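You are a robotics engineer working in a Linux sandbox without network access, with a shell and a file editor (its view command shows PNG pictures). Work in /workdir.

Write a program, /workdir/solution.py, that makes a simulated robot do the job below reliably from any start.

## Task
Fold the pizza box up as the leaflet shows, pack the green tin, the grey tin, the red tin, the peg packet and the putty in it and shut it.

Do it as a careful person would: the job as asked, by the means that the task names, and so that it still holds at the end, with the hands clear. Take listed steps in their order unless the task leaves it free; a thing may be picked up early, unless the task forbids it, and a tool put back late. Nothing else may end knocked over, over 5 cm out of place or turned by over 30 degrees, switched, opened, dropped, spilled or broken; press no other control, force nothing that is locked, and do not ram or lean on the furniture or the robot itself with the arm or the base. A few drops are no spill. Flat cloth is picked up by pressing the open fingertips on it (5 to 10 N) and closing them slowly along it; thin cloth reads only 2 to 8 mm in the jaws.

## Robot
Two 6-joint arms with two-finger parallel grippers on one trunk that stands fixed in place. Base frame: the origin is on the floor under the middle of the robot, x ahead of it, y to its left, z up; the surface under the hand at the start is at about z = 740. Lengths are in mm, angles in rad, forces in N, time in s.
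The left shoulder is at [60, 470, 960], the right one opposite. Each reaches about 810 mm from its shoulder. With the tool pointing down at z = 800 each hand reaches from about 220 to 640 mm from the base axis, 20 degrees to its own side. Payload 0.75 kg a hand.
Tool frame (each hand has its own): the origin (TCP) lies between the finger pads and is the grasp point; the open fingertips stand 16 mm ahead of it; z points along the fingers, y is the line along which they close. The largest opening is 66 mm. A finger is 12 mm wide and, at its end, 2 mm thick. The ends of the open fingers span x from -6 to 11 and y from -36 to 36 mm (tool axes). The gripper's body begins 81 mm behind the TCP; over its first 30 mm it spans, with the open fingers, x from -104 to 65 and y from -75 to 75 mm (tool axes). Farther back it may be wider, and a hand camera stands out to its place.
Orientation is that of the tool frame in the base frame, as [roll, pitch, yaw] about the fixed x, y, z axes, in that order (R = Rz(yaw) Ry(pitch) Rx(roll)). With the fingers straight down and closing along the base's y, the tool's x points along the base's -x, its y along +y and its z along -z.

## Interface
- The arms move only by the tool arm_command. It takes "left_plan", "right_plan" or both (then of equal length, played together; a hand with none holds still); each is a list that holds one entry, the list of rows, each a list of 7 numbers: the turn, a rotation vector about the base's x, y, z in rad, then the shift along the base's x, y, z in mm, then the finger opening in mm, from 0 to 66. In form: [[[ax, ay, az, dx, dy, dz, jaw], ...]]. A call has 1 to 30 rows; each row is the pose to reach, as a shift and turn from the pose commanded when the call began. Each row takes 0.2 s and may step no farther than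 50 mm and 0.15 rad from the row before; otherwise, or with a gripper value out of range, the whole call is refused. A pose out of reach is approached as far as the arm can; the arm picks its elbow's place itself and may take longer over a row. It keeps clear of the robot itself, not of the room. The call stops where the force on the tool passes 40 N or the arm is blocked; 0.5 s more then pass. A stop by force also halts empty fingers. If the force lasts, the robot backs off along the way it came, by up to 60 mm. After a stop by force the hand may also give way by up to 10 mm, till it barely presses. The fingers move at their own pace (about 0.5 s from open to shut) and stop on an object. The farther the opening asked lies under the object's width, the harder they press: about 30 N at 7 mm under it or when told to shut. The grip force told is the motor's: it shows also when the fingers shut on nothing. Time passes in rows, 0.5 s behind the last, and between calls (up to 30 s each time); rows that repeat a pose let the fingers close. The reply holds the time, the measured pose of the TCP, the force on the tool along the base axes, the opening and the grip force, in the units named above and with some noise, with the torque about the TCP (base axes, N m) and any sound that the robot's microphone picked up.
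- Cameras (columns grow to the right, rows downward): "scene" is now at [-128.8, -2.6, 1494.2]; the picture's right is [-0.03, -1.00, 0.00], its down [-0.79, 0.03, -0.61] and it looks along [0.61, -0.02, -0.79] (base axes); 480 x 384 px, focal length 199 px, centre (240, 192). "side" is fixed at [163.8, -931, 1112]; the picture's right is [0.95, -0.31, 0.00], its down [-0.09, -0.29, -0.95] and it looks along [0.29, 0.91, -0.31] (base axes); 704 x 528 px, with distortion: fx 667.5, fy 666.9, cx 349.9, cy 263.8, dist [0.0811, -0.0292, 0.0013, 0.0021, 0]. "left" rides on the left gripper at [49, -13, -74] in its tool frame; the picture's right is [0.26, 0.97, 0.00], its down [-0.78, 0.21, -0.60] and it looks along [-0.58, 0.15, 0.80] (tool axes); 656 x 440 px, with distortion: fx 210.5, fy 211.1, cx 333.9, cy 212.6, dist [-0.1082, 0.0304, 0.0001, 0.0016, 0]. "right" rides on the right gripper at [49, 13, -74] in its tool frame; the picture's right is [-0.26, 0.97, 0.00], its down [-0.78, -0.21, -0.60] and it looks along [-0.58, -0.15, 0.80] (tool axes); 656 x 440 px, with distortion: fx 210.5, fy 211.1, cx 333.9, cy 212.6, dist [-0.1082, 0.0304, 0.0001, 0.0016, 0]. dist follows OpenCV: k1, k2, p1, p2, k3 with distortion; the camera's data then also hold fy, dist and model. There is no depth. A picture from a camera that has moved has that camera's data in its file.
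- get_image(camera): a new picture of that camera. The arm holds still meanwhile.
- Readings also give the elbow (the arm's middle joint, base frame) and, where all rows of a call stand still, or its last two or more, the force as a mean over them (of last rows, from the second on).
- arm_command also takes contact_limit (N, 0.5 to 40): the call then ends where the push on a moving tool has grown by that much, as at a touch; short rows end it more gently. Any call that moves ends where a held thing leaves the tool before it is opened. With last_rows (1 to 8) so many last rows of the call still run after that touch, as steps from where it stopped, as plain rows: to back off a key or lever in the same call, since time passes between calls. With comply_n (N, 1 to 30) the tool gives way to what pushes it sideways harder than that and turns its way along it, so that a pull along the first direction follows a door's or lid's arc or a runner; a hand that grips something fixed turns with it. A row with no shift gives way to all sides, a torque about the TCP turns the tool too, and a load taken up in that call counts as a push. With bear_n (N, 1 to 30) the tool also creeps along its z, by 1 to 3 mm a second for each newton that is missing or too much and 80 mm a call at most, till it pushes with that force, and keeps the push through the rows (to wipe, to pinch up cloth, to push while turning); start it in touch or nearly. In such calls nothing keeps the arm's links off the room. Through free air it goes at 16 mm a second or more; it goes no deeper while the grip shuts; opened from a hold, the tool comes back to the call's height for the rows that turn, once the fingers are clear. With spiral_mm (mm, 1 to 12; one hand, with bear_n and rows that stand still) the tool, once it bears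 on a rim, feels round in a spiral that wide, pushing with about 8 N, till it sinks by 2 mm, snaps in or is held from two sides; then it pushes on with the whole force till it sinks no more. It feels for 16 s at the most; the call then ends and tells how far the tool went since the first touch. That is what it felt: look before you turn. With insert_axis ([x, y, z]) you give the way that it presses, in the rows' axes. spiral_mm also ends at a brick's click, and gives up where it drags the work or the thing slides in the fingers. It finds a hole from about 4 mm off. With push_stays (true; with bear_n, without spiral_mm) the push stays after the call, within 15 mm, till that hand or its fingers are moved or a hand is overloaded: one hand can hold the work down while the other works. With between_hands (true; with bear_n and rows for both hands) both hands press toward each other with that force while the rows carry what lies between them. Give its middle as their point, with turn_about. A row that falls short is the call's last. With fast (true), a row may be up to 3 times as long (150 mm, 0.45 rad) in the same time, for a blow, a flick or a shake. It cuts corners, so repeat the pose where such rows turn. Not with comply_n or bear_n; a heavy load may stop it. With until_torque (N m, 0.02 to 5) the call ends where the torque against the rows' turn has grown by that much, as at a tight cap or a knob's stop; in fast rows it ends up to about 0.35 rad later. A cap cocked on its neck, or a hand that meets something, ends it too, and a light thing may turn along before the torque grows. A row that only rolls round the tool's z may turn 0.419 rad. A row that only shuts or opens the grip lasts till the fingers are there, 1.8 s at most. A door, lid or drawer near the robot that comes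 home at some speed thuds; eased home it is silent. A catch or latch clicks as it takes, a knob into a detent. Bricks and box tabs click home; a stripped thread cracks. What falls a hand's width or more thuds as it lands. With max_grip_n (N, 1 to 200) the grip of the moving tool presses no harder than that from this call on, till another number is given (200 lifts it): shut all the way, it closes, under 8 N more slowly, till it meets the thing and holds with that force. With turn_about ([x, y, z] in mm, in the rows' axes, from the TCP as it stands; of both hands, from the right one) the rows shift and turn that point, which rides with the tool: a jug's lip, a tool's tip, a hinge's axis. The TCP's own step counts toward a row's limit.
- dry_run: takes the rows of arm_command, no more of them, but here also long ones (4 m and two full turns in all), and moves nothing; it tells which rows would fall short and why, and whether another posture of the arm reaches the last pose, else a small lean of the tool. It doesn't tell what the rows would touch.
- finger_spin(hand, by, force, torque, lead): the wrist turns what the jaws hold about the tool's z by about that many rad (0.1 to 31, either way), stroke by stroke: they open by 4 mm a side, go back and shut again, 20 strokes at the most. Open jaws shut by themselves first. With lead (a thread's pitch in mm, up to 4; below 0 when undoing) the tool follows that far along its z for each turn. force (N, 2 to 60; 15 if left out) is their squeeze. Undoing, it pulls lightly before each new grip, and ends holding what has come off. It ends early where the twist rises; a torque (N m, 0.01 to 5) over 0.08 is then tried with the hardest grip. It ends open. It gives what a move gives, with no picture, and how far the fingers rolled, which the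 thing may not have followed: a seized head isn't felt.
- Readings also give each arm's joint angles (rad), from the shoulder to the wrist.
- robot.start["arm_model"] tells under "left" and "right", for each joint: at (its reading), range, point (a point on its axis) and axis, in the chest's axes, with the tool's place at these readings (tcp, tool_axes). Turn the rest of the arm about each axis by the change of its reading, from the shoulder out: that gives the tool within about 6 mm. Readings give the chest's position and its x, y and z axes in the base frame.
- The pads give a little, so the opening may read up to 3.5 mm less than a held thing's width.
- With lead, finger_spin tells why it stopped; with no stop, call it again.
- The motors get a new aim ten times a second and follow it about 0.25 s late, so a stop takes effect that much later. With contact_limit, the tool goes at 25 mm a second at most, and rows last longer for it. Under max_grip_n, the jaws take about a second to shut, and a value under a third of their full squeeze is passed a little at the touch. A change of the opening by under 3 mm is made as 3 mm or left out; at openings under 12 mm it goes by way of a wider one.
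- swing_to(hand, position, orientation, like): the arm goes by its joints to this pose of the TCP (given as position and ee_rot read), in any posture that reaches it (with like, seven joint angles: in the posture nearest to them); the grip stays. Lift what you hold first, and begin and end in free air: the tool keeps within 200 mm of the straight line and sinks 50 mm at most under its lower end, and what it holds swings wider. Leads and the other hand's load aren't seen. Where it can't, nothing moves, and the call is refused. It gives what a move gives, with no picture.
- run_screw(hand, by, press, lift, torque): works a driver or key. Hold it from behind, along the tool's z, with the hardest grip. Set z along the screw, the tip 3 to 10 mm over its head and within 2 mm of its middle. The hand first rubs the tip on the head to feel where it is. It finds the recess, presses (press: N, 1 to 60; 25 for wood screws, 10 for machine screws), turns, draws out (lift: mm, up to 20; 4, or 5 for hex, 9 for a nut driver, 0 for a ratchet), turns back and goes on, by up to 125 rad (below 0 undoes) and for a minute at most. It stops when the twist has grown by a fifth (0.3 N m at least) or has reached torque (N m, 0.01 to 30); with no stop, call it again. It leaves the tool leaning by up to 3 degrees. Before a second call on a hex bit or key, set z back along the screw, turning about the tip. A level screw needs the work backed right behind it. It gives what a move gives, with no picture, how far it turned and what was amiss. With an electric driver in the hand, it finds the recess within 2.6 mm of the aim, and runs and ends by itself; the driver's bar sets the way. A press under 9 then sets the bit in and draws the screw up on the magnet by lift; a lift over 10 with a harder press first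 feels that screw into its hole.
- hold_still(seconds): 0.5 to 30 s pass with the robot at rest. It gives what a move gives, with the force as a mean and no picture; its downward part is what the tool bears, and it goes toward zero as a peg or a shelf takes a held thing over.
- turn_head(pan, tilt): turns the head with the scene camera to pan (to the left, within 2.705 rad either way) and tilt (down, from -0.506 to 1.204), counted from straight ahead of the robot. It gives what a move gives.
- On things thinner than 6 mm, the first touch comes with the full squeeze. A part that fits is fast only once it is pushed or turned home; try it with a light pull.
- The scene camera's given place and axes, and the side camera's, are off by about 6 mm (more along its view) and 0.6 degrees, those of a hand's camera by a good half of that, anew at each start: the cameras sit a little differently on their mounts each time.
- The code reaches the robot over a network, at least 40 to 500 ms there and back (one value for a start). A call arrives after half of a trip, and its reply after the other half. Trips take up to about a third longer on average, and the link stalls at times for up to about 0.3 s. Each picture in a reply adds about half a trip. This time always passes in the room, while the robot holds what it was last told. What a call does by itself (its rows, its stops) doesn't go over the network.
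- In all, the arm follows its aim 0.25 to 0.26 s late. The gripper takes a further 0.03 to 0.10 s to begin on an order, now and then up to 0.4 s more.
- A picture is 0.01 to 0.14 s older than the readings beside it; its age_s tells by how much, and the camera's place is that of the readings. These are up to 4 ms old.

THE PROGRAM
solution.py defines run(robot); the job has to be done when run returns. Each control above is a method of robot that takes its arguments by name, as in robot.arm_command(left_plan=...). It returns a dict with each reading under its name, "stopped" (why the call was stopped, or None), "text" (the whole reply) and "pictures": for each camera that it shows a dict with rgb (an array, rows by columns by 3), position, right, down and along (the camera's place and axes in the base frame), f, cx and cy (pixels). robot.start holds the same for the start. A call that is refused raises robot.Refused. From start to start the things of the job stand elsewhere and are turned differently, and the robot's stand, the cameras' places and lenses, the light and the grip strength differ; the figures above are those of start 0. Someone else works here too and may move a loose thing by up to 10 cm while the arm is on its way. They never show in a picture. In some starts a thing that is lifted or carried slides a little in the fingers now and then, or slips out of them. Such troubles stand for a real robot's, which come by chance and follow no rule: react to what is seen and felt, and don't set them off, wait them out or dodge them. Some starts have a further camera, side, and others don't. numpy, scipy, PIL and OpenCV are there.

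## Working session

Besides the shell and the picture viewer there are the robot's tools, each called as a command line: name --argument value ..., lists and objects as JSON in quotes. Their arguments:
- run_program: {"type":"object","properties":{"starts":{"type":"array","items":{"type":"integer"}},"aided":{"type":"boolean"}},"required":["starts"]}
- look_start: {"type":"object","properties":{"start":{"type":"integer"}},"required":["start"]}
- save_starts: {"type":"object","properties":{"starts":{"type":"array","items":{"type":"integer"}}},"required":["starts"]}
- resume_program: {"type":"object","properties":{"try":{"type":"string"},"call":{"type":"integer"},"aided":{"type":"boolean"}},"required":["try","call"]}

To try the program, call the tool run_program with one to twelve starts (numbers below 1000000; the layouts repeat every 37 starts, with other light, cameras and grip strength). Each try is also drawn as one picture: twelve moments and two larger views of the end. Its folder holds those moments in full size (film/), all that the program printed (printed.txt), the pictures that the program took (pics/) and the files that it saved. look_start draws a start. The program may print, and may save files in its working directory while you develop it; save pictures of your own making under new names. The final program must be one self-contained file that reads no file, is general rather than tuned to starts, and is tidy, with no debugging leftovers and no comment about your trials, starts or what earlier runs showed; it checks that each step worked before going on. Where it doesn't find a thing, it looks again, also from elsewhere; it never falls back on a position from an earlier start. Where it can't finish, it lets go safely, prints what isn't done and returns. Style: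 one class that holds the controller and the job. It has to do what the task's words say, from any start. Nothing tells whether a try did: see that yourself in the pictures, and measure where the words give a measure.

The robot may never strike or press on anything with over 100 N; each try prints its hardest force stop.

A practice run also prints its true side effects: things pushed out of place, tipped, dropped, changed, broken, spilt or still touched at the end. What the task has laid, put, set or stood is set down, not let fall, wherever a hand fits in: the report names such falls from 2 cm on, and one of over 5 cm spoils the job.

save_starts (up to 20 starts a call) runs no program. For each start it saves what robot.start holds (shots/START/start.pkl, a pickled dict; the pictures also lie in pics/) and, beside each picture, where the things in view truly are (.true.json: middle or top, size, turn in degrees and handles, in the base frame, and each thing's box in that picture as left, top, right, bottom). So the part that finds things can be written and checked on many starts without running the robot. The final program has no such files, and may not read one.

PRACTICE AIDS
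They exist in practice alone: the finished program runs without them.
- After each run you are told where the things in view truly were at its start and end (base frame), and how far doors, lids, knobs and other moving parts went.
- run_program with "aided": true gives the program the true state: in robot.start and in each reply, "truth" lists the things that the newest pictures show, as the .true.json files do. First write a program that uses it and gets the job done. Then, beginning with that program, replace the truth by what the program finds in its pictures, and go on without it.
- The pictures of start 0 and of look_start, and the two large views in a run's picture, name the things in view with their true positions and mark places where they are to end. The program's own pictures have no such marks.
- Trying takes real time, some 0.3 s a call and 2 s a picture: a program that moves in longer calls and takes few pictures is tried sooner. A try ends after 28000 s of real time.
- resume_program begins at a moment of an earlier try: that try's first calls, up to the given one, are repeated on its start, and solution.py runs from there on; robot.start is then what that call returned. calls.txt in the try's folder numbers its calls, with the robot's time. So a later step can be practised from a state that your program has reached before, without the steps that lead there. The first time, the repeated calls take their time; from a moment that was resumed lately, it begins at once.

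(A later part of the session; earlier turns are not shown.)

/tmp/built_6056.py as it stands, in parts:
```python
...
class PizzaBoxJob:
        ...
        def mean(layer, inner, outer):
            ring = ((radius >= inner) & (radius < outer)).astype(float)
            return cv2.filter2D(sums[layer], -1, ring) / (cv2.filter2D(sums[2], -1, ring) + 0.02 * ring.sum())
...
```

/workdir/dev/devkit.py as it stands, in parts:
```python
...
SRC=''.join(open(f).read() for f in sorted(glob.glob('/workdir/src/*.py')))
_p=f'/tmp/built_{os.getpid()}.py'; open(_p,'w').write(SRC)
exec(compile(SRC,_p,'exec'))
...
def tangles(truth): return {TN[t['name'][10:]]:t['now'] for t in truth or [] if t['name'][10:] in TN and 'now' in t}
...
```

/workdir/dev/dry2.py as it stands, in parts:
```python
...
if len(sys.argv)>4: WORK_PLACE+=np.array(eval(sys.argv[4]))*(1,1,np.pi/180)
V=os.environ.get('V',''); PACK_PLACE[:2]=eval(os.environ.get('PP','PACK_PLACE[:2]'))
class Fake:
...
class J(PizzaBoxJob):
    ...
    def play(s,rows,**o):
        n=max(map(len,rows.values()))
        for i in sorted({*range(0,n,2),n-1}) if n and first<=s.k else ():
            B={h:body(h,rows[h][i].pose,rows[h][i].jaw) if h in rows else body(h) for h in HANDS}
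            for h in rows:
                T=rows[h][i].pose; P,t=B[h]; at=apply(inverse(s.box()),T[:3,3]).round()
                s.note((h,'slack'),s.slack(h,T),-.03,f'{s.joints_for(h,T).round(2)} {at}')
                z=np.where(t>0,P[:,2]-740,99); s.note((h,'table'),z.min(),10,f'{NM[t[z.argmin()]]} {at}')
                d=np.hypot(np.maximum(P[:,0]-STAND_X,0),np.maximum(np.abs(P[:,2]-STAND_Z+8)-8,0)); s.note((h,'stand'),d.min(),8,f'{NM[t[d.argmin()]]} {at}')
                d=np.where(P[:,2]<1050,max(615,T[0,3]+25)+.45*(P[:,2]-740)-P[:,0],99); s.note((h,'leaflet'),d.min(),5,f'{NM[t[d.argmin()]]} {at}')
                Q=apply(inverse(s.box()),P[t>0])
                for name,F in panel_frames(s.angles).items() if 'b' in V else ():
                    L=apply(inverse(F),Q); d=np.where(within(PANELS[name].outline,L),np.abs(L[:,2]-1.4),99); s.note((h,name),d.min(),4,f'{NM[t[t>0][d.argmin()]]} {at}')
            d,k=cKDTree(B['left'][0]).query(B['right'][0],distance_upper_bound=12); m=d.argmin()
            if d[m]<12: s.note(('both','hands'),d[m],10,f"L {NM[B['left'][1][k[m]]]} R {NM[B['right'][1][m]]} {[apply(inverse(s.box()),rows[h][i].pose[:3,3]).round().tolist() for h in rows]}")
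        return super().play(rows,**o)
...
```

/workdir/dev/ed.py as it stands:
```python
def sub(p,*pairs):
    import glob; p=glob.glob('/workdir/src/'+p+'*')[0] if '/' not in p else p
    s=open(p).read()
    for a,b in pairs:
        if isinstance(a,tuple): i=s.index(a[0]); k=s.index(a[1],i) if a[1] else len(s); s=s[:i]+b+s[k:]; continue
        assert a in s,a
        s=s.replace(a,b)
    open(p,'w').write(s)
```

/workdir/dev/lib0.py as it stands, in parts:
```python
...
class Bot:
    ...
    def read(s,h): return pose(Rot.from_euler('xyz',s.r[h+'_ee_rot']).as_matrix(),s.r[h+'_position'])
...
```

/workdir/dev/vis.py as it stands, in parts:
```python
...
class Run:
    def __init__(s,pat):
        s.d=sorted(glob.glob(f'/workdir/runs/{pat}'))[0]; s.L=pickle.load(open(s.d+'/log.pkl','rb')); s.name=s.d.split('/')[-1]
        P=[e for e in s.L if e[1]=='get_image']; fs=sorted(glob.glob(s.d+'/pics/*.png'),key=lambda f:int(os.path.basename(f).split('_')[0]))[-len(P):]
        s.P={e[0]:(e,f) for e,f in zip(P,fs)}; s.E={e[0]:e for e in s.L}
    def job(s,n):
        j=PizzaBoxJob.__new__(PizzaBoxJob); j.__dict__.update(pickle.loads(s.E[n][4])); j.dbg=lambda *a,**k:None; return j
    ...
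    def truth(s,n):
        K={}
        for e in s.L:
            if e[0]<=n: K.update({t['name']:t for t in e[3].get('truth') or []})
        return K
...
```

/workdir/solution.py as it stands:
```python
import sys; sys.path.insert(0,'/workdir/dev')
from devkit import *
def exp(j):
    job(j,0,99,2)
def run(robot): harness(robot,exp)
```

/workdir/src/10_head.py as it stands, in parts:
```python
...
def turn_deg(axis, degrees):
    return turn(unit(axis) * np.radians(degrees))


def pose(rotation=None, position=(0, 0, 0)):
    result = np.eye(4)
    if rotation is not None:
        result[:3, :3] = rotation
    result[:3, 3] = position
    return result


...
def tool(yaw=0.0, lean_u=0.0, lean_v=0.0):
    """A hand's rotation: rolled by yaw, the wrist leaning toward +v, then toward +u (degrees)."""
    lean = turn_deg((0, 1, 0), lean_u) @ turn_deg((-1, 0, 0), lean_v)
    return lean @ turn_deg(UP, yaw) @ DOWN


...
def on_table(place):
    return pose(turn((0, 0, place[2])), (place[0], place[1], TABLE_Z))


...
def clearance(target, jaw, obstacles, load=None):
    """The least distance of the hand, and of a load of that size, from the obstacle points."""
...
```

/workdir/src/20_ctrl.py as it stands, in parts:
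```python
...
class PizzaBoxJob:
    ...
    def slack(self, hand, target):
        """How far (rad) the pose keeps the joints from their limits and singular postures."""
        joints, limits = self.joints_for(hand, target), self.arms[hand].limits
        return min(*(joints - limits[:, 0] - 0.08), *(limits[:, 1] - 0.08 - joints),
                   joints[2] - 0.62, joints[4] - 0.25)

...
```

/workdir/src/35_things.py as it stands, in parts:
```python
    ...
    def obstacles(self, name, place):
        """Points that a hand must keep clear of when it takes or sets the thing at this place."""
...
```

```bash
cd /workdir; sed -n '/STEP 10/,$p' runs/058_start8/out.txt | cut -c1-200 | head -24; echo;  sed -n '/STEP 10/,/STEP 12/p' runs/058_start11/out.txt | cut -c1-200 | head -24
```

```text
== STEP 10 the back wall
[208] tilted L [-0.7 95.3 12.9] e[-0.7  0.6 -1.4] g8 f[ 6 -7 -4] | NBE=80 NS=90 box=388 -13 750 y3 t5 inner=92 top=89
[209] tilted L [-1.5 95.8 12.9] e[-1.5  0.1 -1.5] g8 f[ 6 -6 -4] | box=386 -12 757 y3 t9 lid=-1.4
[210] tilted L [-1.2 97.1 13. ] e[-1.2  0.5 -1.4] g8 f[ 5 -6 -4] | box=386 -11 764 y2 t13
[211] round R [   5.7 -344.8   63.6] e[ 5.7 -2.4  0.9] g66 f[ 4 -1 -4] | box=386 -11 764 y3 t13
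[214] down L [ 0.1 93.9 14. ] e[0.1 0.7 0. ] g36 f[-4  7  2] R [   5.6 -343.8   64.1] e[ 5.6 -1.4  1.4] g14 f[ 3 -1 -4] | box=388 -11 749 y3 t5 flap=2.0 inner=91 lid=3.9 top=88
[218] pinch flap R [   4.7 -328.6  113.4] e[ 4.7 -4.2  0.9] g4 f[ 3 -1  1] | NBE=81 back=15 box=388 -12 741 y3 t0 flap=-0 lid=14
[219] up R [   4.8 -294.8  163.5] e[ 4.8 -4.1 -0.8] g4 f[-1 -1 -4] | NS=89 back=23 flap=-2.8 lid=20
[220] up R [   4.7 -244.3  207.7] e[ 4.7 -2.3 -1.3] g4 f[ 0  0 -4] | NBE=84 back=31 flap=-4.7 lid=29
[221] up R [   5.  -187.6  239.1] e[ 5.  -4.3 -0.5] g4 f[-5 -3 -3] | NBE=86 back=47 flap=-4.4 lid=28
[222] up R [   5.  -110.6  255.2] e[ 5.  -5.2  0.5] g4 f[-4 -6 -1] | NBE=88 back=62 flap=-4.9 lid=31
[230] fit 0.81 [397.9 -13.8   2.1] err [ 0.2 -0.9 -0.1] lid=12(11) front=96(90) FFE=101(90)
CHECKPOINT 10 call 231 t 552.3 real 766
== STEP 11 the far wing
[236] pinch far wing R [ 129.9 -271.   101.8] e[ 3.5 -2.4 -0.7] g2 f[-4  0  2] | FW=-6 NBE=82 back=21 box=388 -12 741 y2 t0
[237] turned R [  55.  -265.6  114.6] e[ 4.7 -5.1 -0.1] g3 f[-1 -1  2] | FW=130 back=17 box=387 -12 741 y2 t0 flap=-3.8 lid=11
[246] fit 0.88 [397.7 -14.6   1.5] err [ 1.  -1.6 -0.7] lid=12(8) FW=78(77) front=96(90) FFE=101(90) flap=-10(-0)
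Trouble with the far wing: the far wing stands at only 78 degrees
[252] fit 0.88 [397.8 -14.4   1.4] err [ 1.1 -1.5 -0.8] lid=11(8) FW=78(77) front=96(90) FFE=101(90) flap=-9(-0)
[257] pinch far wing R [ 102.  -251.6  132.6] e[ 6.8 -1.6  0.7] g2 f[-3 -1  0] | FW=73 back=22 flap=-0
  !! call 258 stopped: stopped in row 23 (right hand): the held thing left the tool; the commanded pose is now the measured one
[262] turned R [  49.6 -270.6  105.7] e[ 1.6 -3.6  0.7] g0 f[1 0 3] | FW=77 back=18 lid=8
[271] fit 0.87 [397.9 -15.    1. ] err [ 1.2 -1.1 -1.2] lid=11(8) FW=79(77) FS=92(90) front=96(90) FFE=101(90) flap=-10(-0)
Trouble with the far wing: the far wing stands at only 79 degrees

== STEP 10 the back wall
[217] tilted L [-0.5 97.5 12.2] e[-0.5  2.8 -2.1] g8 f[ 6 -8 -4] | FBE=88 NS=90 box=395 -4 750 y-1 t5 inner=92
[218] tilted L [-0.7 97.2 13.7] e[-0.7  1.5 -0.7] g8 f[ 6 -7 -4] | box=394 -5 758 y-1 t9 lid=-1.4
[219] tilted L [ 0.  98.1 12.5] e[ 0.   1.4 -1.9] g8 f[ 7 -6 -5] | box=396 -3 763 y-1 t13
[220] round R [   0.5 -342.2   62.4] e[ 0.5  0.3 -0.4] g66 f[ 4 -2 -4] | box=396 -3 764 y-1 t13
[223] down L [-0.  95.7 13.6] e[-0.   2.5 -0.4] g37 f[-3  3  0] R [   0.1 -342.    62.4] e[ 0.1  0.5 -0.3] g14 f[ 1 -1 -3] | box=396 -4 748 y-1 t4 flap=0.7 inner=91 lid=4.1 top=88
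[227] pinch flap R [   0.1 -324.9  112.8] e[ 0.1 -0.5  0.3] g2 f[ 6 -2  0] | NBE=89 back=15 box=396 -3 741 y-1 t0 flap=0 lid=14
[228] up R [  -0.  -292.7  163.3] e[-0. -2. -1.] g2 f[-1 -1 -4] | back=28 flap=-1.5 lid=15
[229] up R [  -0.4 -244.5  209.3] e[-0.4 -2.5  0.3] g2 f[ 0 -2 -4] | back=42 lid=16
[230] up R [  -0.3 -183.6  239.6] e[-0.3 -0.4  0. ] g2 f[-7 -4  0] | back=50 flap=-3.3 lid=25
[231] up R [  -1.  -105.8  255.1] e[-1.  -0.3  0.5] g2 f[-7 -7 -1] | back=64 flap=-4.3 lid=29
[239] fit 0.84 [400.1  -6.8  -1.1] err [ 0.5 -1.4  0.2] lid=11(10) front=94(90) FFE=97(90) NFE=94(90)
CHECKPOINT 10 call 240 t 609.9 real 870
== STEP 11 the far wing
[245] pinch far wing R [ 127.8 -266.   101.8] e[ 1.4  1.9 -2.3] g2 f[-9  0  2] | NS=89 back=23
[246] turned R [  51.8 -260.   116.1] e[ 1.5 -0.4 -0.3] g4 f[4 4 1] | FW=144 back=26 box=395 -4 741 y-1 t0 flap=-13 lid=3.7
[255] fit 0.82 [399.3  -8.   -1.7] err [ 0.7 -1.6 -0.4] FW=87(85) lid=12(9) front=94(90) flap=-5(-1) FFE=97(90) NFE=94(90)
Trouble with the far wing: the far wing stands at only 87 degrees
[261] fit 0.86 [399.4  -7.8  -1.7] err [ 0.8 -1.4 -0.4] FW=86(85) lid=13(9) front=95(90) flap=-4(-1) FFE=97(90) NFE=94(90)
[266] pinch far wing R [  90.1 -240.6  137.4] e[ 0.6  3.8 -0.1] g2 f[-6 -1  1] | FW=86 back=24 box=395 -5 741 y-1 t0 flap=-0.9 lid=9
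[267] turned R [  49.9 -260.6  114.2] e[1.6 1.5 2.1] g3 f[4 4 2] | FW=140 back=23 box=395 -5 741 y-2 t0 flap=-2.7 lid=4.9
[276] fit 0.85 [398.8  -8.9  -1.9] err [ 0.3 -1.6  0.4] FW=86(85) lid=11(6) front=94(90) flap=-11(-2) FFE=97(90) NFE=94(90)
CHECKPOINT 11 call 277 t 723.7 real 1031
== STEP 12 the near wing
```

```bash
cd /workdir; sed -n '/STEP 15/,$p' runs/058_start2/out.txt | cut -c1-200 | head; sed -n '/STEP 6/,/STEP 8/p' runs/058_start13/out.txt | cut -c1-170 | tail -17; cat > tmp/lag.py <<'E'
from vis import *
import sys
for d in sorted(glob.glob(f'/workdir/runs/{sys.argv[1]}_*')):
    r=Run(d.split('/')[-1]); out=[]
    for h in HANDS:
        E=[]
        for n,(e,f) in r.P.items():
            if e[2]['camera']==h:
                j=r.job(n); j.reply=e[3] if 'left_position' in e[3] else r.E[n-1][3]; E.append((j.tip(h)-j.aim(h))[:3,3])
        E=np.array(E); k=len(E)//2; out.append(f'{h[0]} {E[:k].mean(0)} {E[k:].mean(0)} sd{E.std(0)}')
    print(r.name,*out)
print(j.arms['left'].hand,j.arms['left'].upper,j.arms['left'].fore,j.arms['left'].kink)
E
./py tmp/lag.py 058
```

```text
== STEP 15 packing the grey tin
[257] plan grey tin [585.2  97.5   0. ] left lean (-30, 0) w 33.0 to [400.3  20.5   0.5] cost 75 |
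[259] glance [575.2 138.8   0. ] 0.44 err [-24. 135.   0.] z 752 tilt 0 |
[259] plan grey tin [575.2 138.8   0. ] left lean (20, 0) w 33.0 to [400.3   8.5   0. ] cost 57 |
[262] glance [570.2 121.2   0. ] 0.11 err [-29.  117.5   0. ] z 752 tilt 0 |
[266] spot grey tin [600.2  -1.2   0. ] 0.87 err [ 1. -5.  0.] z 752 tilt 0 |
Trouble with packing the grey tin: no hand gets at the grey tin
[272] fit 0.91 [346.2 -11.3   0.1] err [-1.1 -1.3 -0.1] top=90(88) front=95(90) NFE=96(90) FFE=101(90) flap=80(70)
Trouble with packing the grey tin: no hand gets at the grey tin
FAILED 15 packing the grey tin
[168] up L [ 6.5 94.4 88.9] e[1.5 4.1 0.2] g2 f[-7 10  1] | front=83 inner=1.4 top=19
[169] over 15 L [ 6.  70.5 88.6] e[1.  0.8 1.6] g31 f[ 4 -5 -1] | front=88 inner=3.5 top=21
[170] over 35 L [ 6.1 59.9 86.3] e[1.1 0.6 3. ] g31 f[ 5 -5  1] | FFE=93 NFE=93 front=91 inner=7 top=29
[171] over 60 L [ 5.9 48.3 75. ] e[ 0.9 -1.7  0.9] g30 f[ 2 -1  6] | FFE=97 NFE=97 inner=12 top=51
[172] over 85 L [ 6.1 45.4 68. ] e[ 1.1 -0.6  6.3] g30 f[ 4 -4  6] | FFE=99 FS=84 NFE=99 NS=84 inner=19 top=60
[173] open L [ 5.4 87.3 62.1] e[ 0.4 -2.5  1.2] g64 f[ 6 -9  1] | FFE=94 FS=86 NFE=94 NS=86 front=88 inner=21 top=71
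[174] pliers L [ 2.2 83.  12.4] e[-2.8 -3.  -1.6] g40 f[ 0 -3  4] | FFE=90 FS=90 NFE=90 NS=90 front=89 inner=53 top=97
[175] squeezed L [ 2.4 87.2 11.8] e[-2.6  1.2 -2.2] g20 f[-2  3 12] | FS=89 NFE=91 NS=89 front=91 inner=89 top=78
[176] squeezed L [ 2.7 92.6 11.7] e[-2.3  0.6 -1.3] g9 f[-7 10  6] | NFE=90 inner=108 top=72
  ** call 177 heard click, click
[177] squeezed L [ 2.7 94.2 11.1] e[-2.3  2.2 -1.9] g13 f[-11  14   6] | inner=101 top=80
[183] fit 0.93 [394.4 -10.8  -0.4] err [-0.4 -0.8 -0. ] front=93(90) NFE=97(90) FFE=98(90)
CHECKPOINT 6 call 184 t 459.0 real 614
== STEP 7 locking the front wall
[187] pressed L [ 0.5 92.3 55.1] e[0.5 0.1 0.1] g66 f[ 6 -6 31] | back=-0.6 box=389 -11 742 y0 t0 front=90 inner=88 top=91
CHECKPOINT 7 call 189 t 474.4 real 634
== STEP 8 the far back earTraceback (most recent call last):
  File "/workdir/tmp/lag.py", line 9, in <module>
    j=r.job(n); j.reply=e[3] if 'left_position' in e[3] else r.E[n-1][3]; E.append((j.tip(h)-j.aim(h))[:3,3])
                                                                                    ~~~~~^^^
  File "/tmp/built_8073.py", line 496, in tip
    return self.tip_at(hand, self.read_joints(hand))
                             ~~~~~~~~~~~~~~~~^^^^^^
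  File "/tmp/built_8073.py", line 490, in read_joints
    rotation = Rotation.from_euler("xyz", self.reply[hand + "_ee_rot"]).as_matrix()
                                          ~~~~~~~~~~^^^^^^^^^^^^^^^^^^
KeyError: 'right_ee_rot'
```

```bash
cd /workdir; sed -i "s/j.reply=e\[3\] if .* else r.E\[n-1\]\[3\]; //" tmp/lag.py; ./py tmp/lag.py 058; ./py - <<'E'
from vis import *
r=Run('058_start2'); j=r.job(272); print(j.things)
name='grey tin'; start=on_table(j.things[name]); around=j.obstacles(name,j.things[name])
for lean in (30,35,40,45,50):
  for h in HANDS:
    o=[]
    for yaw in range(0,360,15):
      for s in (1,-1):
        hold=pose(turn_deg(UP,yaw))@pose(tool(0,s*lean),(-10*sin(s*lean),0,4.5+5.3*sin(lean))); T=start@hold
        if j.slack(h,T)>-0.1: o.append((yaw,s,round(j.slack(h,T),2),round(clearance(T,53,around))))
    print(lean,h,*[tuple(map(float,x)) for x in o][:6])
E
```

```text
058_start10 l [-0.2  0.5 -0.3] [ 0.2 -0.2  0.2] sd[1.  0.8 0.9] r [ 0.1 -0.1 -0.2] [ 0.  -0.8 -0.1] sd[0.9 0.8 1. ]
058_start11 l [-0.1  0.1  0.2] [-0.   0.   0.3] sd[1.  1.1 1.1] r [0.4 0.1 0.5] [ 0.7 -0.3 -0.1] sd[1.2 1.  1.3]
058_start12 l [ 0.5  0.1 -0.2] [0.  0.3 0.1] sd[1.  1.1 0.8] r [-0.  0.  0.] [-0.2  0.4  0.4] sd[0.8 0.9 0.8]
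058_start13 l [-0.1  0.   0.3] [-0.  -0.1  0.1] sd[0.6 0.7 0.5] r [ 0.1 -0.2  0.3] [ 0.6 -0.6  0.5] sd[0.7 0.7 0.8]
058_start2 l [-0.  -0.2 -0.3] [0.1 0.8 0.3] sd[0.9 1.  0.9] r [ 0.4 -0.2 -0.3] [-0.2 -0.1  0.2] sd[0.9 1.  0.9]
058_start5 l [ 0.1  0.1 -0. ] [ 0.4 -0.4 -0.1] sd[1.2 0.9 1.2] r [ 0.1 -0.8 -0.1] [-0.  -0.1  0.1] sd[1.  1.  0.7]
058_start6 l [ 0.  -0.3 -0.4] [-0.3  0.3 -0.3] sd[0.9 0.9 1.2] r [-0.2  0.1 -0.4] [ 0.2  0.2 -0.3] sd[1.  0.9 1.2]
058_start7 l [-0.2 -0.4  0.2] [-0.2 -0.2  0.2] sd[1.2 1.  1.3] r [-0.1 -0.1 -0.1] [-0.  -0.1  0.1] sd[0.7 1.  0.7]
058_start8 l [ 0.2  0.2 -0.1] [-0.1  0.  -0.2] sd[0.7 0.7 1.1] r [-0.4  0.1  0. ] [ 1.7 -1.3  0.3] sd[2.2 1.5 0.8]
058_start9 l [0.1 0.5 0.2] [ 0.   0.4 -0.2] sd[1.  1.  0.9] r [ 0.  -0.1 -0.3] [-0.1 -0.4 -0.3] sd[0.7 0.9 0.6]
[  3.    0.  215.7] 305.887266815734 299.9505959320634 0.19601265901782153
{'grey tin': array([600.2,  -1.2,   0. ]), 'red tin': array([641.5,  68.8,   0. ]), 'peg packet': array([608.1, -92.8,  -0.2]), 'putty': array([ 598.8, -186. ,    1.1]), 'green tin': array([346.2,  34.9,   1. ])}
30 left
30 right
35 left
35 right (210.0, 1.0, -0.1, 7.0)
40 left (135.0, 1.0, -0.07, 10.0) (150.0, 1.0, -0.09, 2.0) (315.0, -1.0, -0.09, 10.0)
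40 right (30.0, -1.0, -0.05, 8.0) (45.0, -1.0, -0.03, 9.0) (60.0, -1.0, -0.09, 7.0) (210.0, 1.0, -0.03, 2.0) (225.0, 1.0, -0.06, 9.0) (240.0, 1.0, -0.07, 7.0)
45 left (120.0, 1.0, -0.08, 0.0) (135.0, 1.0, -0.02, 10.0) (150.0, 1.0, -0.04, 2.0) (300.0, -1.0, -0.09, 0.0) (315.0, -1.0, -0.04, 10.0) (330.0, -1.0, -0.05, 15.0)
45 right (15.0, -1.0, -0.08, 13.0) (30.0, -1.0, -0.0, 4.0) (45.0, -1.0, 0.01, 6.0) (60.0, -1.0, -0.04, 6.0) (195.0, 1.0, -0.07, 2.0) (210.0, 1.0, 0.01, 4.0)
50 left (120.0, 1.0, -0.05, 0.0) (135.0, 1.0, -0.0, 9.0) (150.0, 1.0, -0.02, 2.0) (165.0, 1.0, -0.1, 8.0) (300.0, -1.0, -0.06, 0.0) (315.0, -1.0, -0.01, 9.0)
50 right (15.0, -1.0, -0.05, 11.0) (30.0, -1.0, 0.02, 1.0) (45.0, -1.0, -0.06, 3.0) (60.0, -1.0, -0.01, 6.0) (195.0, 1.0, -0.05, 9.0) (210.0, 1.0, 0.01, 1.0)
```

```bash
cd /workdir; ./py - <<'E'
from vis import *
import collections
r=Run('058_start8')
print([(n,(r.job(n).tip('right')-r.job(n).aim('right'))[:2,3].round().tolist()) for n,(e,f) in r.P.items() if e[2]['camera']=='right' and n>120])
C=collections.Counter()
for d in sorted(glob.glob('/workdir/runs/05[68]_*')):
    r=Run(d.split('/')[-1])
    for e in r.L:
        for l in e[3]['text'].split('\n'):
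            if not re.match(r'(left_|right_|time|chest|head|heard)',l) and e[1]!='get_image':
                k=re.sub(r'[-\d.]+','#',l)[:260]; C[k]+=1
                if C[k]<=3 and 'stopped' not in k: print(r.name,e[0],l[:260])
    # moved things
    last={}
    for e in r.L:
        for t in e[3].get('truth') or []:
            if t['name'] in THINGS:
                c=np.array(t['centre']); p=last.get(t['name']); last[t['name']]=c
                if p is not None and np.hypot(*(c-p)[:2])>8 and c[2]<753 and p[2]<753 and 'left_position' in e[3] and min(np.linalg.norm(c-e[3][h+'_position']) for h in HANDS)>35: print('MOVED',r.name,e[0],t['name'],p[:2],c[:2],round(min(np.hypot(c[0]-60,abs(c[1])-470),999)))
for k,v in C.most_common(): print(v,k[:150])
E
```

```text
[(124, [-0.0, -1.0]), (137, [-1.0, -0.0]), (168, [1.0, 0.0]), (188, [-0.0, -0.0]), (204, [7.0, -4.0]), (230, [6.0, -4.0]), (246, [5.0, -4.0]), (252, [6.0, -4.0]), (271, [-0.0, -0.0])]
056_start0 3 left joints allow a turn about the tool's z of: [4.014, -1.92]
056_start0 3 right joints allow a turn about the tool's z of: [2.618, -3.491]
056_start0 6 left joints allow a turn about the tool's z of: [1.92, -4.014]
056_start0 6 right joints allow a turn about the tool's z of: [4.189, -1.92]
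056_start0 9 left joints allow a turn about the tool's z of: [0.873, -5.061]
056_start0 9 right joints allow a turn about the tool's z of: [5.76, -0.349]
056_start4 64 stops so far: 1, the hardest at 40 N
056_start4 65 stops so far: 1, the hardest at 40 N
056_start4 66 stops so far: 1, the hardest at 40 N
MOVED 056_start4 31 putty [ 513. -231.] [ 461. -274.] 446
MOVED 056_start6 43 peg packet [ 482. -193.] [ 449. -242.] 451
056_start7 230 right hand out of reach, approached as far as the arm can: row 3 (row 3: the arm would meet the other arm; short by 3.0 mm and 0.087 rad)
MOVED 056_start7 385 peg packet [439. -10.] [436.   3.] 600
MOVED 058_start11 366 putty [ 527. -369.] [ 580. -366.] 530
MOVED 058_start12 310 red tin [569. 171.] [526. 128.] 578
MOVED 058_start2 258 grey tin [579.  99.] [588.  38.] 682
MOVED 058_start5 324 peg packet [569. 155.] [574. 205.] 578
MOVED 058_start5 326 peg packet [576. 232.] [577. 249.] 562
MOVED 058_start5 344 putty [ 524. -374.] [ 514. -352.] 469
MOVED 058_start7 123 putty [ 559. -184.] [ 577. -174.] 596
MOVED 058_start7 330 green tin [569. 110.] [511. 119.] 571
058_start8 196 right hand out of reach, approached as far as the arm can: row 2 (row 2: the arm would meet the other arm; short by 4.0 mm and 0.087 rad)
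2745 left joints allow a turn about the tool's z of: [#, #]
2538 right joints allow a turn about the tool's z of: [#, #]
1132 stops so far: #, the hardest at # N
8 stopped in row # (left hand): the force on the tool passed its limit at # N (the readings are from after the stop); the commanded pose is now the meas
6 stopped in row # (left hand): the held thing left the tool; the commanded pose is now the measured one
2 stopped in row # (right hand): the force on the tool passed its limit at # N (the readings are from after the stop); the commanded pose is now the mea
2 right hand out of reach, approached as far as the arm can: row # (row #: the arm would meet the other arm; short by # mm and # rad)
2 stopped in row # (right hand): the held thing left the tool; the commanded pose is now the measured one
```

```bash
cd /workdir; sed -n '/STEP 9/,/STEP 10/p' runs/058_start8/out.txt | cut -c1-170; sed -n '/STEP 2/,/STEP 4/p' runs/058_start7/out.txt | cut -c1-200; sed -n '/STEP 3/,/STEP 4/p' runs/058_start10/out.txt | cut -c1-200|head -7; for o in "0,0,0" "-10,0,5" "10,10,-5"; do python3 dev/dry2.py "[8]" 8 9 $o; done; sed -n '/^def cloud/,/^def note/p' dev/dry.py
```

```text
== STEP 9 the near back ear
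[194] pinch near back ear R [-101.6 -127.5   34.4] e[-1.7  0.5 -1.6] g2 f[0 0 4] | NBE=-14 back=0 box=386 -12 741 y3 t0 inner=91
[196] pinch near back ear R [-68.1 -64.3  36.2] e[ 4.5 -2.3  0.2] g2 f[-1 -2  1] | FBE=89 NBE=139 back=-0.9 box=386 -13 742 y3 t0
[204] fit 0.95 [397.6 -15.3   2.5] err [-0.1 -1.4 -0.7] front=96(90) FFE=101(90)
CHECKPOINT 9 call 205 t 495.6 real 693
== STEP 10 the back wall
== STEP 2 the far side
[94] lifted R [103.4 -13.1  33.2] e[-1.1 -2.1  1.2] g66 f[21  2 -1] L [-26.4  23.4   5.5] e[-0.9  0.1  1.1] g0 f[-4 -1 28] | FS=32 box=386 -16 741 y1 t0
[97] 75 R [ 73.5 -12.3  47. ] e[-0.2 -1.2 -1.4] g66 f[12  7 -4] | FS=75
[99] 135 L [-26.2  23.4   5.5] e[-0.8  0.1  1.1] g0 f[-5 -2 29] R [ 44.1 -14.9  31.6] e[ 1.8 -1.8 -0.2] g37 f[9 4 7] | FBE=-16 FFE=-16 FS=142
[104] fit 0.91 [391.3 -14.7   1. ] err [-0.3 -0.1  0.3] FFE=0(-4) FS=85(85)
CHECKPOINT 2 call 105 t 235.0 real 319
== STEP 3 the near side
  !! call 109 stopped: stopped in row 6 (left hand): the force on the tool passed its limit at 40 N (the readings are from after the stop); the commanded pose is now the measured one
[113] lifted R [-46.7 -28.5  42.3] e[ 57.8 -17.5  10.2] g66 f[-1  0 -3] L [28.  23.8  5.7] e[2.6 0.4 1.3] g0 f[ 9 -4 25] | FBE=-4.0 FFE=-4.0 FS=84 box=393 -15 741 y2 t0
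  !! call 116 stopped: stopped in row 6 (left hand): the force on the tool passed its limit at 40 N (the readings are from after the stop); the commanded pose is now the measured one
[120] lifted R [-43.1 -31.5  40.9] e[ 61.4 -20.5   8.8] g66 f[ 0  0 -4] L [30.8 26.   5.5] e[5.4 2.7 1.1] g0 f[ 3  3 21] | box=398 -13 741 y3 t0
[123] lifted R [-82.  -18.9  31.1] e[22.5 -7.9 -0.9] g66 f[-15  -2  -2] L [36.7 30.5  5.6] e[11.2  7.2  1.1] g1 f[ 6  2 19] | NS=29 box=409 -10 741 y6 t0 front=0.9
[126] 75 R [-64.1 -13.7  49.7] e[ 9.6 -2.7  1.2] g66 f[-3 -4  2] | NS=9
[128] 135 L [36.1 30.3  5.6] e[10.7  7.   1.1] g1 f[ 6  4 22] R [-31.2 -21.3  28. ] e[11.1 -8.2 -3.9] g36 f[-4 -4  2] | box=408 -10 741 y6 t0 front=0.8
[133] fit 0.90 [412.3 -10.4   5.7] err [ 0.7  0.3 -0.1] FFE=0(-4)
Trouble with the near side: the near side stands at only 10 degrees
[139] fit 0.89 [412.2 -10.3   5.7] err [ 0.6  0.4 -0. ] FFE=0(-4)
[141] dragged L [-16.9  64.6   5.7] e[-10.7  -5.3   2.9] g0 f[-6 10  1] R [  49.2 -206.1    3.1] e[-2.  -0.6 -0.6] g0 f[10  5  0] | FBE=-3.9 box=392 -14 742 y3 t0 front=0
[145] fit 0.91 [396.3 -13.    2.7] err [ 0.7 -0.3 -0. ] FFE=0(-4)
[149] 75 R [-78.6  -9.7  47. ] e[-4.9  1.3 -1.4] g66 f[-9 -5  1] | NS=72 box=392 -15 741 y3 t0
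[151] 135 L [27.2 22.6  5.6] e[ 1.8 -0.7  1.2] g0 f[13 -6 27] R [-44.4 -10.7  33.4] e[-2.1  2.4  1.5] g36 f[-9 -4  9] | FFE=-3.9 NBE=-15 NFE=-15 NS=142 box=391 -15 741 y3 t0
[156] fit 0.89 [395.  -12.5   2.9] err [0.4 0.2 0.1] FFE=0(-4) NS=85(84)
CHECKPOINT 3 call 157 t 376.3 real 501
== STEP 4 the far front ear
== STEP 3 the near side
  !! call 91 stopped: stopped in row 6 (left hand): the force on the tool passed its limit at 40 N (the readings are from after the stop); the commanded pose is now the measured one
[95] lifted R [-44.8 -27.6  40.8] e[ 59.6 -16.6   8.8] g66 f[-1  1 -4] L [25.2 23.1  5.5] e[-0.3 -0.3  1. ] g0 f[ 5 -1 26] | FBE=-5 FFE=-5 FS=85 box=400 -21 741 y-3 t0
[98] lifted R [-94.5 -13.3  30.6] e[10.  -2.3 -1.5] g66 f[-19  -1  -2] L [30.5 27.7  5.1] e[5.1 4.4 0.6] g1 f[ 8  0 25] | FS=84 NS=26 box=409 -18 741 y-1 t0
[101] 75 R [-63.9 -14.2  48.8] e[ 9.7 -3.2  0.4] g66 f[-4 -4  2] | NS=7 box=408 -18 741 y-1 t0
[103] 135 L [30.  27.7  5.3] e[4.5 4.4 0.8] g1 f[ 8 -1 26] R [-30.5 -21.4  26.6] e[11.8 -8.3 -5.3] g36 f[-5 -3  3] |
[108] fit 0.90 [409.2 -13.5  -0.8] err [-0.7  0.2  0.4] FFE=0(-5)
layout 8 calls 137 time 408 pics 40 cpu 2
layout 8 calls 145 time 430 pics 40 cpu 3
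SETBACK 8 laying the blank out no hand gets at the red tin
layout 8 calls 125 time 376 pics 34 cpu 2
def cloud(g):
    P=[]
    def bx(x0,x1,y0,y1,d0,d1,tag,st=8):
        G=np.stack(np.meshgrid(*[np.linspace(a,b,max(2,int(abs(b-a)/st)+1)) for a,b in((x0,x1),(y0,y1),(-d0,-d1))],indexing='ij'),-1); m=np.ones(G.shape[:3],bool); m[1:-1,1:-1,1:-1]=0; P.append(np.c_[G[m],np.full(m.sum(),tag)])
    for s in(1,-1):
        for d in(0,8,16,26,36,50,64,78,90): e=min(d,64); bx(-5.3-e*.33,5.3+e*.33,s*(g/2+e*.1),s*(g/2+2+e*.38),d,d,0 if d<60 else 1,12)
    bx(-30,30,-75,75,91,116,2); bx(35,62,-28,28,91,111,3); bx(-113,-30,-25,25,111,151,4); bx(-33,33,-33,33,116,245,5,14)
    return np.vstack(P)
NM=['finger','fingertop','rail','cam','mount','body','forearm']; _c={}
def body(h,T=None,g=None):
    g=round(j.arms[h].jaw if g is None else g); C=_c.setdefault(g,None)
    if C is None: C=_c[g]=cloud(g)
    T=j.aim(h) if T is None else T; pl=j.chain(h,j.joints_for(h,T))[1]
    F=np.array([pl[2]+(pl[3]-pl[2])*t+o for t in np.linspace(0,1,12) for o in np.r_[np.eye(3),-np.eye(3)]*35])
    return np.vstack([apply(T,C[:,:3]),F]),np.r_[C[:,3],np.full(len(F),6)].astype(int)
def note(k,v,lim,txt):
```

```bash
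cd /workdir; sed -i "s/distance_upper_bound=12/distance_upper_bound=HB/; s/if d\[m\]<12: s.note(('both','hands'),d\[m\],10,/if d[m]<HB: s.note(('both','hands'),d[m],HB,/; s/^V=os.environ.get('V','');/HB=float(os.environ.get('HB',12)); V=os.environ.get('V','');/" dev/dry2.py; HB=70 python3 dev/dry2.py "[8]" 0 19
```

```text
layout 8 calls 259 time 746 pics 54 cpu 8
   the far side both hands 15.00 L mount R rail [[44.0, -13.0, 34.0]]
   the near side both hands 15.00 L mount R rail [[-44.0, -13.0, 34.0]]
   the far front ear both hands 45.20 L cam R rail [[72.0, 66.0, 36.0]]
   the near front ear both hands 10.43 L mount R rail [[-75.0, 64.0, 36.0]]
   the front wall both hands 17.22 L rail R rail [[5.0, 58.0, 57.0]]
   the far back ear both hands 27.70 L rail R cam [[70.0, -68.0, 36.0]]
   the near back ear both hands 14.95 L body R mount [[-77.0, -62.0, 36.0]]
   the flap both hands 27.49 L mount R body [[0.0, -292.0, 118.0]]
```

```bash
cd /workdir; ./py - <<'E'
from ed import sub
sub('/workdir/dev/devkit.py',("_p=f'/tmp/built_","for _q in filter(None,os.environ.get('SUB','').split(';;')): _a,_b=_q.split('=>'); assert _a in SRC; SRC=SRC.replace(_a,_b)\n_p=f'/tmp/built_"))
E
for c in "-90, -10 * s, 28|8 * s, 28" "-90, -14 * s, 30|5 * s, 40" "-90 + 20 * s, -14 * s, 28|5 * s, 36" "-90 - 20 * s, -14 * s, 28|5 * s, 36" "-90 - 35 * s, -10 * s, 26|5 * s, 32" "0, -10 * s, 28|5 * s, 36" "70, -10 * s, 26|5 * s, 36"; do echo "$c"; SUB="tool(-90, -10 * s, 28)=>tool(${c%|*});;(-25 * s, 28)=>(${c#*|})" V=b HB=70 python3 dev/dry2.py "[2]" 2 3 | tail -n +2 | cut -c1-100; done
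```

```text
-90, -10 * s, 28|8 * s, 28
   the far side both hands 5.00 L mount R rail [[74.0, -11.0, 48.0]]
   the near side both hands 5.00 L mount R rail [[-74.0, -11.0, 48.0]]
-90, -14 * s, 30|5 * s, 40
   the far side both hands 24.30 L mount R rail [[60.0, -13.0, 44.0]]
   the near side both hands 24.30 L mount R rail [[-60.0, -13.0, 44.0]]
-90 + 20 * s, -14 * s, 28|5 * s, 36
   the far side both hands 6.39 L mount R mount [[42.0, -13.0, 32.0]]
   the near side both hands 6.39 L mount R mount [[-42.0, -13.0, 32.0]]
-90 - 20 * s, -14 * s, 28|5 * s, 36
   the far side both hands 28.38 L mount R rail [[42.0, -13.0, 32.0]]
   the near side both hands 28.38 L mount R rail [[-42.0, -13.0, 32.0]]
-90 - 35 * s, -10 * s, 26|5 * s, 32
   the far side both hands 22.49 L rail R fingertop [[80.0, -11.0, 46.0]]
   the near side both hands 22.49 L rail R fingertop [[-80.0, -11.0, 46.0]]
0, -10 * s, 28|5 * s, 36
   the far side both hands 27.73 L rail R fingertop [[74.0, -11.0, 48.0]]
   the near side both hands 27.73 L rail R fingertop [[-74.0, -11.0, 48.0]]
70, -10 * s, 26|5 * s, 36
   the far side both hands 35.11 L cam R fingertop [[42.0, -13.0, 32.0]]
   the near side both hands 35.39 L cam R finger [[-74.0, -11.0, 48.0]]
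```

```bash
cd /workdir; cat tmp/wing.py | head -20; ./py tmp/wing.py 056 | cut -c1-200; ./py tmp/wing.py 058 | cut -c1-200
```

```text
from vis import *
import re
for d in sorted(glob.glob(f'runs/{sys.argv[1]}_*')):
    r=Run(d[5:]); txt=open(r.d+'/out.txt').read()
    for name in ('far wing','near wing'):
      for m in re.finditer(r'\[(\d+)\] pinch '+name,txt):
        n=int(m[1]); f=re.search(r'fit .*'+SH[name]+r'=(\S+)',txt[m.start():]); A=[tangles(list(r.truth(k).values())) for k in (n,n+1,n+2)]
        j=r.job(n); j.reply=r.E[n][3]; K=r.truth(n); b=K['pizza box']; tp=devkit._tomine(j,[*b['centre'][:2],np.radians(b['yaw']%360-180)])
        p=apply(inverse(on_table(tp)@panel_frames(A[0])['lid']),j.tip('right')[:3,3])
        print(d[9:],name,'r,v',np.array([abs(p[0])-WING_U,p[1]]),'angles',[a[name] for a in A],'flap',A[2]['flap'],'gap',[r.E[k][3]['right_finger_gap'] for k in (n,n+1,n+2)],'grip',r.E[n+1][3]['right_grasp_force'],f and f[1])
start0 far wing r,v [  40.7 -295.1] angles [0.2, 152.6, 152.3] flap -15.9 gap [2.0, 2.2, 2.2] grip 29.5 92(89)
start0 near wing r,v [  37.8 -299.1] angles [-0.1, 147.0, 147.2] flap -12.0 gap [2.0, 2.7, 2.9] grip 30.3 89(88)
start1 far wing r,v [  42.3 -296.6] angles [0.3, 151.7, 151.7] flap -14.4 gap [2.0, 2.0, 2.0] grip 32.8 92(89)
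start1 near wing r,v [  40.9 -299.8] angles [0.4, 148.8, 149.1] flap -16.4 gap [2.0, 2.3, 2.7] grip 33.3 91(89)
start2 far wing r,v [  36.5 -293.8] angles [-0.2, 152.1, 152.4] flap -25.0 gap [1.8, 2.2, 2.5] grip 33.4 90(88)
start2 near wing r,v [  42.3 -299.2] angles [0.0, 151.0, 151.5] flap -19.5 gap [2.0, 2.2, 2.2] grip 33.0 91(90)
start3 far wing r,v [  37.6 -298.2] angles [0.4, 150.2, 150.2] flap -13.1 gap [1.8, 2.2, 2.3] grip 33.6 91(89)
start3 near wing r,v [  38.6 -299. ] angles [0.2, 150.5, 150.9] flap -22.0 gap [1.8, 2.5, 2.6] grip 33.4 93(90)
start4 far wing r,v [  41.4 -296.5] angles [0.4, 150.1, 150.4] flap -13.4 gap [2.0, 2.7, 2.7] grip 22.7 91(89)
start4 near wing r,v [  38.9 -299.1] angles [0.5, 146.5, 146.6] flap -12.0 gap [2.0, 3.1, 3.1] grip 23.1 90(88)
start7 far wing r,v [  42.2 -296.7] angles [-2.7, 140.3, 140.3] flap -12.8 gap [1.9, 2.8, 2.8] grip 33.1 85(84)
start7 near wing r,v [  35.8 -302.9] angles [4.3, 152.8, 153.0] flap -21.6 gap [1.9, 3.1, 3.1] grip 32.5 93(92)
start10 far wing r,v [  41.3 -297.2] angles [0.2, 152.7, 153.5] flap -17.0 gap [1.7, 2.2, 2.2] grip 33.5 92(89)
start10 near wing r,v [  39.3 -297.8] angles [0.3, 148.1, 148.1] flap -13.5 gap [1.7, 2.8, 2.8] grip 32.9 90(88)
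start11 far wing r,v [  42.5 -294.8] angles [0.1, 143.7, 143.5] flap -10.3 gap [2.1, 4.1, 4.1] grip 21.1 87(85)
start11 far wing r,v [   2.5 -293.3] angles [85.8, 140.2, 140.1] flap -1.6 gap [2.1, 3.2, 3.2] grip 21.1 86(85)
start11 near wing r,v [  37.5 -299. ] angles [-0.2, 148.5, 148.9] flap -14.5 gap [2.1, 3.5, 3.5] grip 21.1 91(89)
start12 far wing r,v [  39.  -294.6] angles [0.1, 152.2, 152.5] flap -26.0 gap [1.8, 2.6, 2.6] grip 32.6 90(89)
start12 near wing r,v [  39.8 -295.9] angles [0.2, 149.7, 150.0] flap -21.3 gap [1.8, 3.0, 3.1] grip 32.8 92(89)
start13 far wing r,v [  40.  -296.6] angles [0.2, 151.8, 151.8] flap -13.3 gap [1.9, 2.6, 2.6] grip 26.6 90(88)
start13 near wing r,v [  35.4 -298.9] angles [-0.0, 151.2, 151.6] flap -21.3 gap [1.9, 2.7, 3.1] grip 26.5 93(90)
start2 far wing r,v [  37.  -298.2] angles [0.2, 153.1, 153.5] flap -17.6 gap [1.8, 2.2, 2.2] grip 32.9 92(90)
start2 near wing r,v [  41.7 -298.6] angles [0.1, 151.7, 152.0] flap -22.1 gap [1.8, 2.5, 2.5] grip 32.9 92(90)
start5 far wing r,v [  42.7 -295. ] angles [0.2, 154.1, 154.1] flap -17.8 gap [1.8, 2.1, 2.2] grip 33.2 91(89)
start5 near wing r,v [  39.6 -297.8] angles [-0.1, 151.2, 151.5] flap -21.3 gap [1.8, 2.5, 2.6] grip 33.1 92(90)
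start7 far wing r,v [  38.6 -293.2] angles [-0.3, 151.8, 151.9] flap -25.3 gap [1.9, 2.5, 2.8] grip 33.1 91(89)
start7 near wing r,v [  39.4 -299.7] angles [0.2, 152.0, 152.3] flap -22.2 gap [1.9, 2.5, 2.5] grip 33.1 92(90)
start8 far wing r,v [  42.6 -299.6] angles [-6.1, 130.1, 130.7] flap -3.3 gap [2.1, 3.1, 3.5] grip 30.1 78(77)
start8 far wing r,v [  12.9 -298.8] angles [72.8, 77.3, 77.3] flap -0.2 gap [1.8, 0.0, 0.0] grip 21.3 79(77)
start9 far wing r,v [  41.7 -294.8] angles [0.2, 152.8, 152.5] flap -16.9 gap [2.0, 2.6, 2.6] grip 25.3 91(89)
start9 near wing r,v [  35.4 -300.9] angles [0.2, 151.3, 151.5] flap -20.1 gap [2.0, 2.6, 2.6] grip 24.7 93(90)
```

```bash
cd /workdir; for d in runs/05[68]_*; do echo -n "${d#runs/} "; sed -n '/STEP 6/,/STEP 8/p' $d/out.txt | grep -E "lifted|squeezed|heard|pressed|pliers" | sed -E 's/.*heard (.*)/<\1>/; s/click/c/g; s/.*\] lifted.*e\[([^]]*)\] g[0-9]+ f[^L]*$/lift/; s/.*\] (squeezed|pressed|pliers) .*(g[0-9]+) .*\|/\1 \2/; s/ (FS|NS|FFE|NFE|back|FBE|NBE|front|lid|flap)=[-0-9.]+//g; s/ box=.* t[0-9]+//; s/squeezed/sq/; s/inner=/i/; s/top=/t/' | tr '\n' ';'; echo; done
```

```text
056_start0 pliers g39 i60 t91;sq g9 i112 t68;sq g9 i110 t70;sq g13 i107 t73;<c, c>;pressed g64 i89 t90;
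056_start1 pliers g40 i53 t97;sq g9 i110 t70;sq g9 i108 t72;sq g13 i106 t75;<c, c>;pressed g66 i90 t90;
056_start2 pliers g40 i53 t97;sq g9 i111 t69;sq g9 i109 t71;<c, c>;sq g13 i100 t80;pressed g66 i90 t90;
056_start3 pliers g40 i53 t97;sq g9 i110 t71;sq g9 i108 t72;sq g13 i106 t75;<c, c>;pressed g66 i90 t90;
056_start4 pliers g39 i54 t97;sq g21 i83 t81;sq g9 i111 t69;<c, c>;sq g13 i101 t79;pressed g64 i90 t89;
056_start5 
056_start6 
056_start7 pliers g40 i53 t97;sq g9 i111 t69;sq g9 i109 t72;<c, c>;sq g12 i100 t80;pressed g66 i90 t90;
058_start10 lift;lift;pliers g40 i53 t97;sq g9 i111 t69;sq g9 i109 t71;<c, c>;sq g13 i100 t80;pressed g66 i88 t92;
058_start11 lift;lift;pliers g40 i51 t96;sq g21 i88 t78;sq g9 i109 t71;sq g13 i105 t75;<c, c>;pressed g64 i90 t90;
058_start12 lift;lift;pliers g40 i52 t96;sq g9 i111 t69;sq g9 i109 t71;<c, c>;sq g13 i101 t80;pressed g65 i89 t90;
058_start13 lift;lift;pliers g40 i53 t97;sq g20 i89 t78;sq g9 i108 t72;<c, c>;sq g13 i101 t80;pressed g66 i88 t91;
058_start2 lift;lift;lift;pliers g40 i53 t97;sq g9 i111 t69;sq g9 i108 t72;<c, c>;sq g13 i100 t80;pressed g66 i89 t91;
058_start5 lift;pliers g39 i60 t89;sq g9 i112 t68;sq g9 i109 t71;<c, c>;sq g13 i101 t79;pressed g66 i90 t90;
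058_start6 lift;lift;pliers g40 i103 t39;sq g28 i113 t41;sq g13 i125 t50;sq g11 i121 t58;
058_start7 lift;lift;pliers g40 i53 t97;sq g9 i111 t69;sq g9 i109 t71;<c, c>;sq g13 i101 t80;pressed g66 i89 t90;
058_start8 lift;lift;pliers g40 i52 t97;sq g9 i111 t69;sq g9 i109 t71;<c, c>;sq g13 i100 t80;pressed g66 i89 t90;
058_start9 lift;lift;lift;lift;pliers g40 i54 t96;sq g9 i111 t69;sq g10 i108 t72;sq g13 i104 t76;<c, c>;pressed g64 i89 t91;
```

```bash
cd /workdir; grep -A12 'self.hold_down("right", spot, holder, (0, 2)' runs/056_start0/built.py | cut -c1-190 | head -8; ./py - <<'E'
from vis import *
for d in sorted(glob.glob('runs/05[68]_*')):
    r=Run(d[5:]); txt=open(r.d+'/out.txt').read()
    m=re.search(r'\[(\d+)\] over 15',txt)
    if not m: continue
    n=int(m[1]); A=lambda k:tangles(list(r.truth(k).values()))
    mx=[A(int(k)) for k in re.findall(r'\[(\d+)\] 135 ',txt)]
    print(d[5:],'max',mx[0]['far side'],mx[-1]['near side'],'rest',A(n-1)['far side'],A(n-1)['near side'],*['(%.0f %.0f %.0f e%.0f,%.0f)'%tuple(A(k)[x] for x in('front','top','inner','far front ear','near front ear')) for k in (n-2,n+2,n+3,n+4)])
E
```

```text
        self.hold_down("right", spot, holder, (0, 2), 26)
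        meet = [arc(119, 0, 0, -1, 0.5, 8), arc(110, 0, 3, -1.5, 0.5, 8), arc(110, 0, 6, -1.5, 0.5, 8)]
        self.move({"left": meet}, 20)
        self.dbg("met", "left")
        self.move({"left": [arc(109, 7, 8, 1.2, 0, 8), arc(108, 16, 8, 2, 0, 8), arc(116, 15, lean=8), arc(122, 10, lean=8), arc(119, 0, sink=-4, lean=8)]}, 50)
        self.move({"left": meet}, 20)
        self.dbg("under", "left")
        self.move({"left": [arc(109, 3, 5, 0.5, 0, 25), arc(108, 9, 5, 1, 0, 35)] + [arc(r, a, n, f, 1, lean) for r, a, n, f, lean in (
056_start0 max 142.0 140.6 rest 84.7 83.8 (53 15 32 e89,89) (92 31 31 e106,103) (92 57 31 e106,104) (86 68 28 e90,91)
056_start1 max 141.9 141.0 rest 84.5 84.0 (51 23 26 e89,89) (91 40 24 e103,101) (91 60 25 e102,101) (89 70 22 e94,95)
056_start2 max 142.4 140.4 rest 84.9 83.8 (51 36 14 e89,89) (91 50 12 e98,97) (91 64 17 e100,99) (86 80 14 e90,91)
056_start3 max 142.3 141.0 rest 84.8 84.1 (55 15 30 e88,89) (91 34 29 e104,102) (91 59 29 e101,100) (87 68 25 e91,92)
056_start4 max 141.8 139.8 rest 84.5 83.3 (48 38 14 e89,89) (91 51 12 e98,96) (91 64 16 e99,99) (87 78 14 e92,93)
056_start7 max 141.5 141.6 rest 84.4 84.5 (50 36 15 e89,89) (91 48 12 e94,94) (91 67 15 e98,98) (85 83 8 e89,89)
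058_start10 max 142.4 141.6 rest 84.9 84.5 (50 34 16 e89,89) (91 48 14 e94,94) (91 70 14 e98,98) (88 81 11 e91,91)
058_start11 max 140.9 139.1 rest 84.0 82.9 (51 35 14 e89,89) (92 47 12 e106,103) (92 59 20 e106,103) (90 71 19 e97,97)
058_start12 max 141.6 139.6 rest 84.4 83.2 (49 38 14 e89,89) (91 51 11 e98,97) (91 61 24 e100,99) (86 74 21 e91,91)
058_start13 max 140.0 138.8 rest 83.4 82.7 (49 37 14 e90,88) (91 51 12 e97,97) (91 60 19 e99,99) (88 70 21 e94,94)
058_start2 max 142.0 139.8 rest 84.6 83.3 (48 40 12 e89,88) (91 49 11 e98,96) (91 65 14 e99,99) (88 81 11 e91,92)
058_start5 max 141.5 137.7 rest 84.3 82.0 (52 33 16 e90,89) (92 48 13 e106,101) (92 52 29 e106,101) (89 65 28 e94,95)
058_start6 max 142.0 135.7 rest 84.6 80.7 (48 38 14 e89,89) (92 48 11 e105,99) (92 43 42 e104,98) (89 50 44 e92,94)
058_start7 max 142.1 142.0 rest 84.7 84.7 (49 37 15 e89,89) (91 47 13 e94,94) (91 68 15 e98,98) (85 82 11 e89,89)
058_start8 max 142.2 140.2 rest 84.7 83.6 (49 36 16 e89,89) (91 47 14 e97,95) (91 66 16 e98,99) (89 78 12 e93,94)
058_start9 max 141.6 139.9 rest 84.4 83.4 (51 35 14 e89,89) (91 56 12 e101,99) (91 58 28 e101,99) (90 69 24 e95,95)
```

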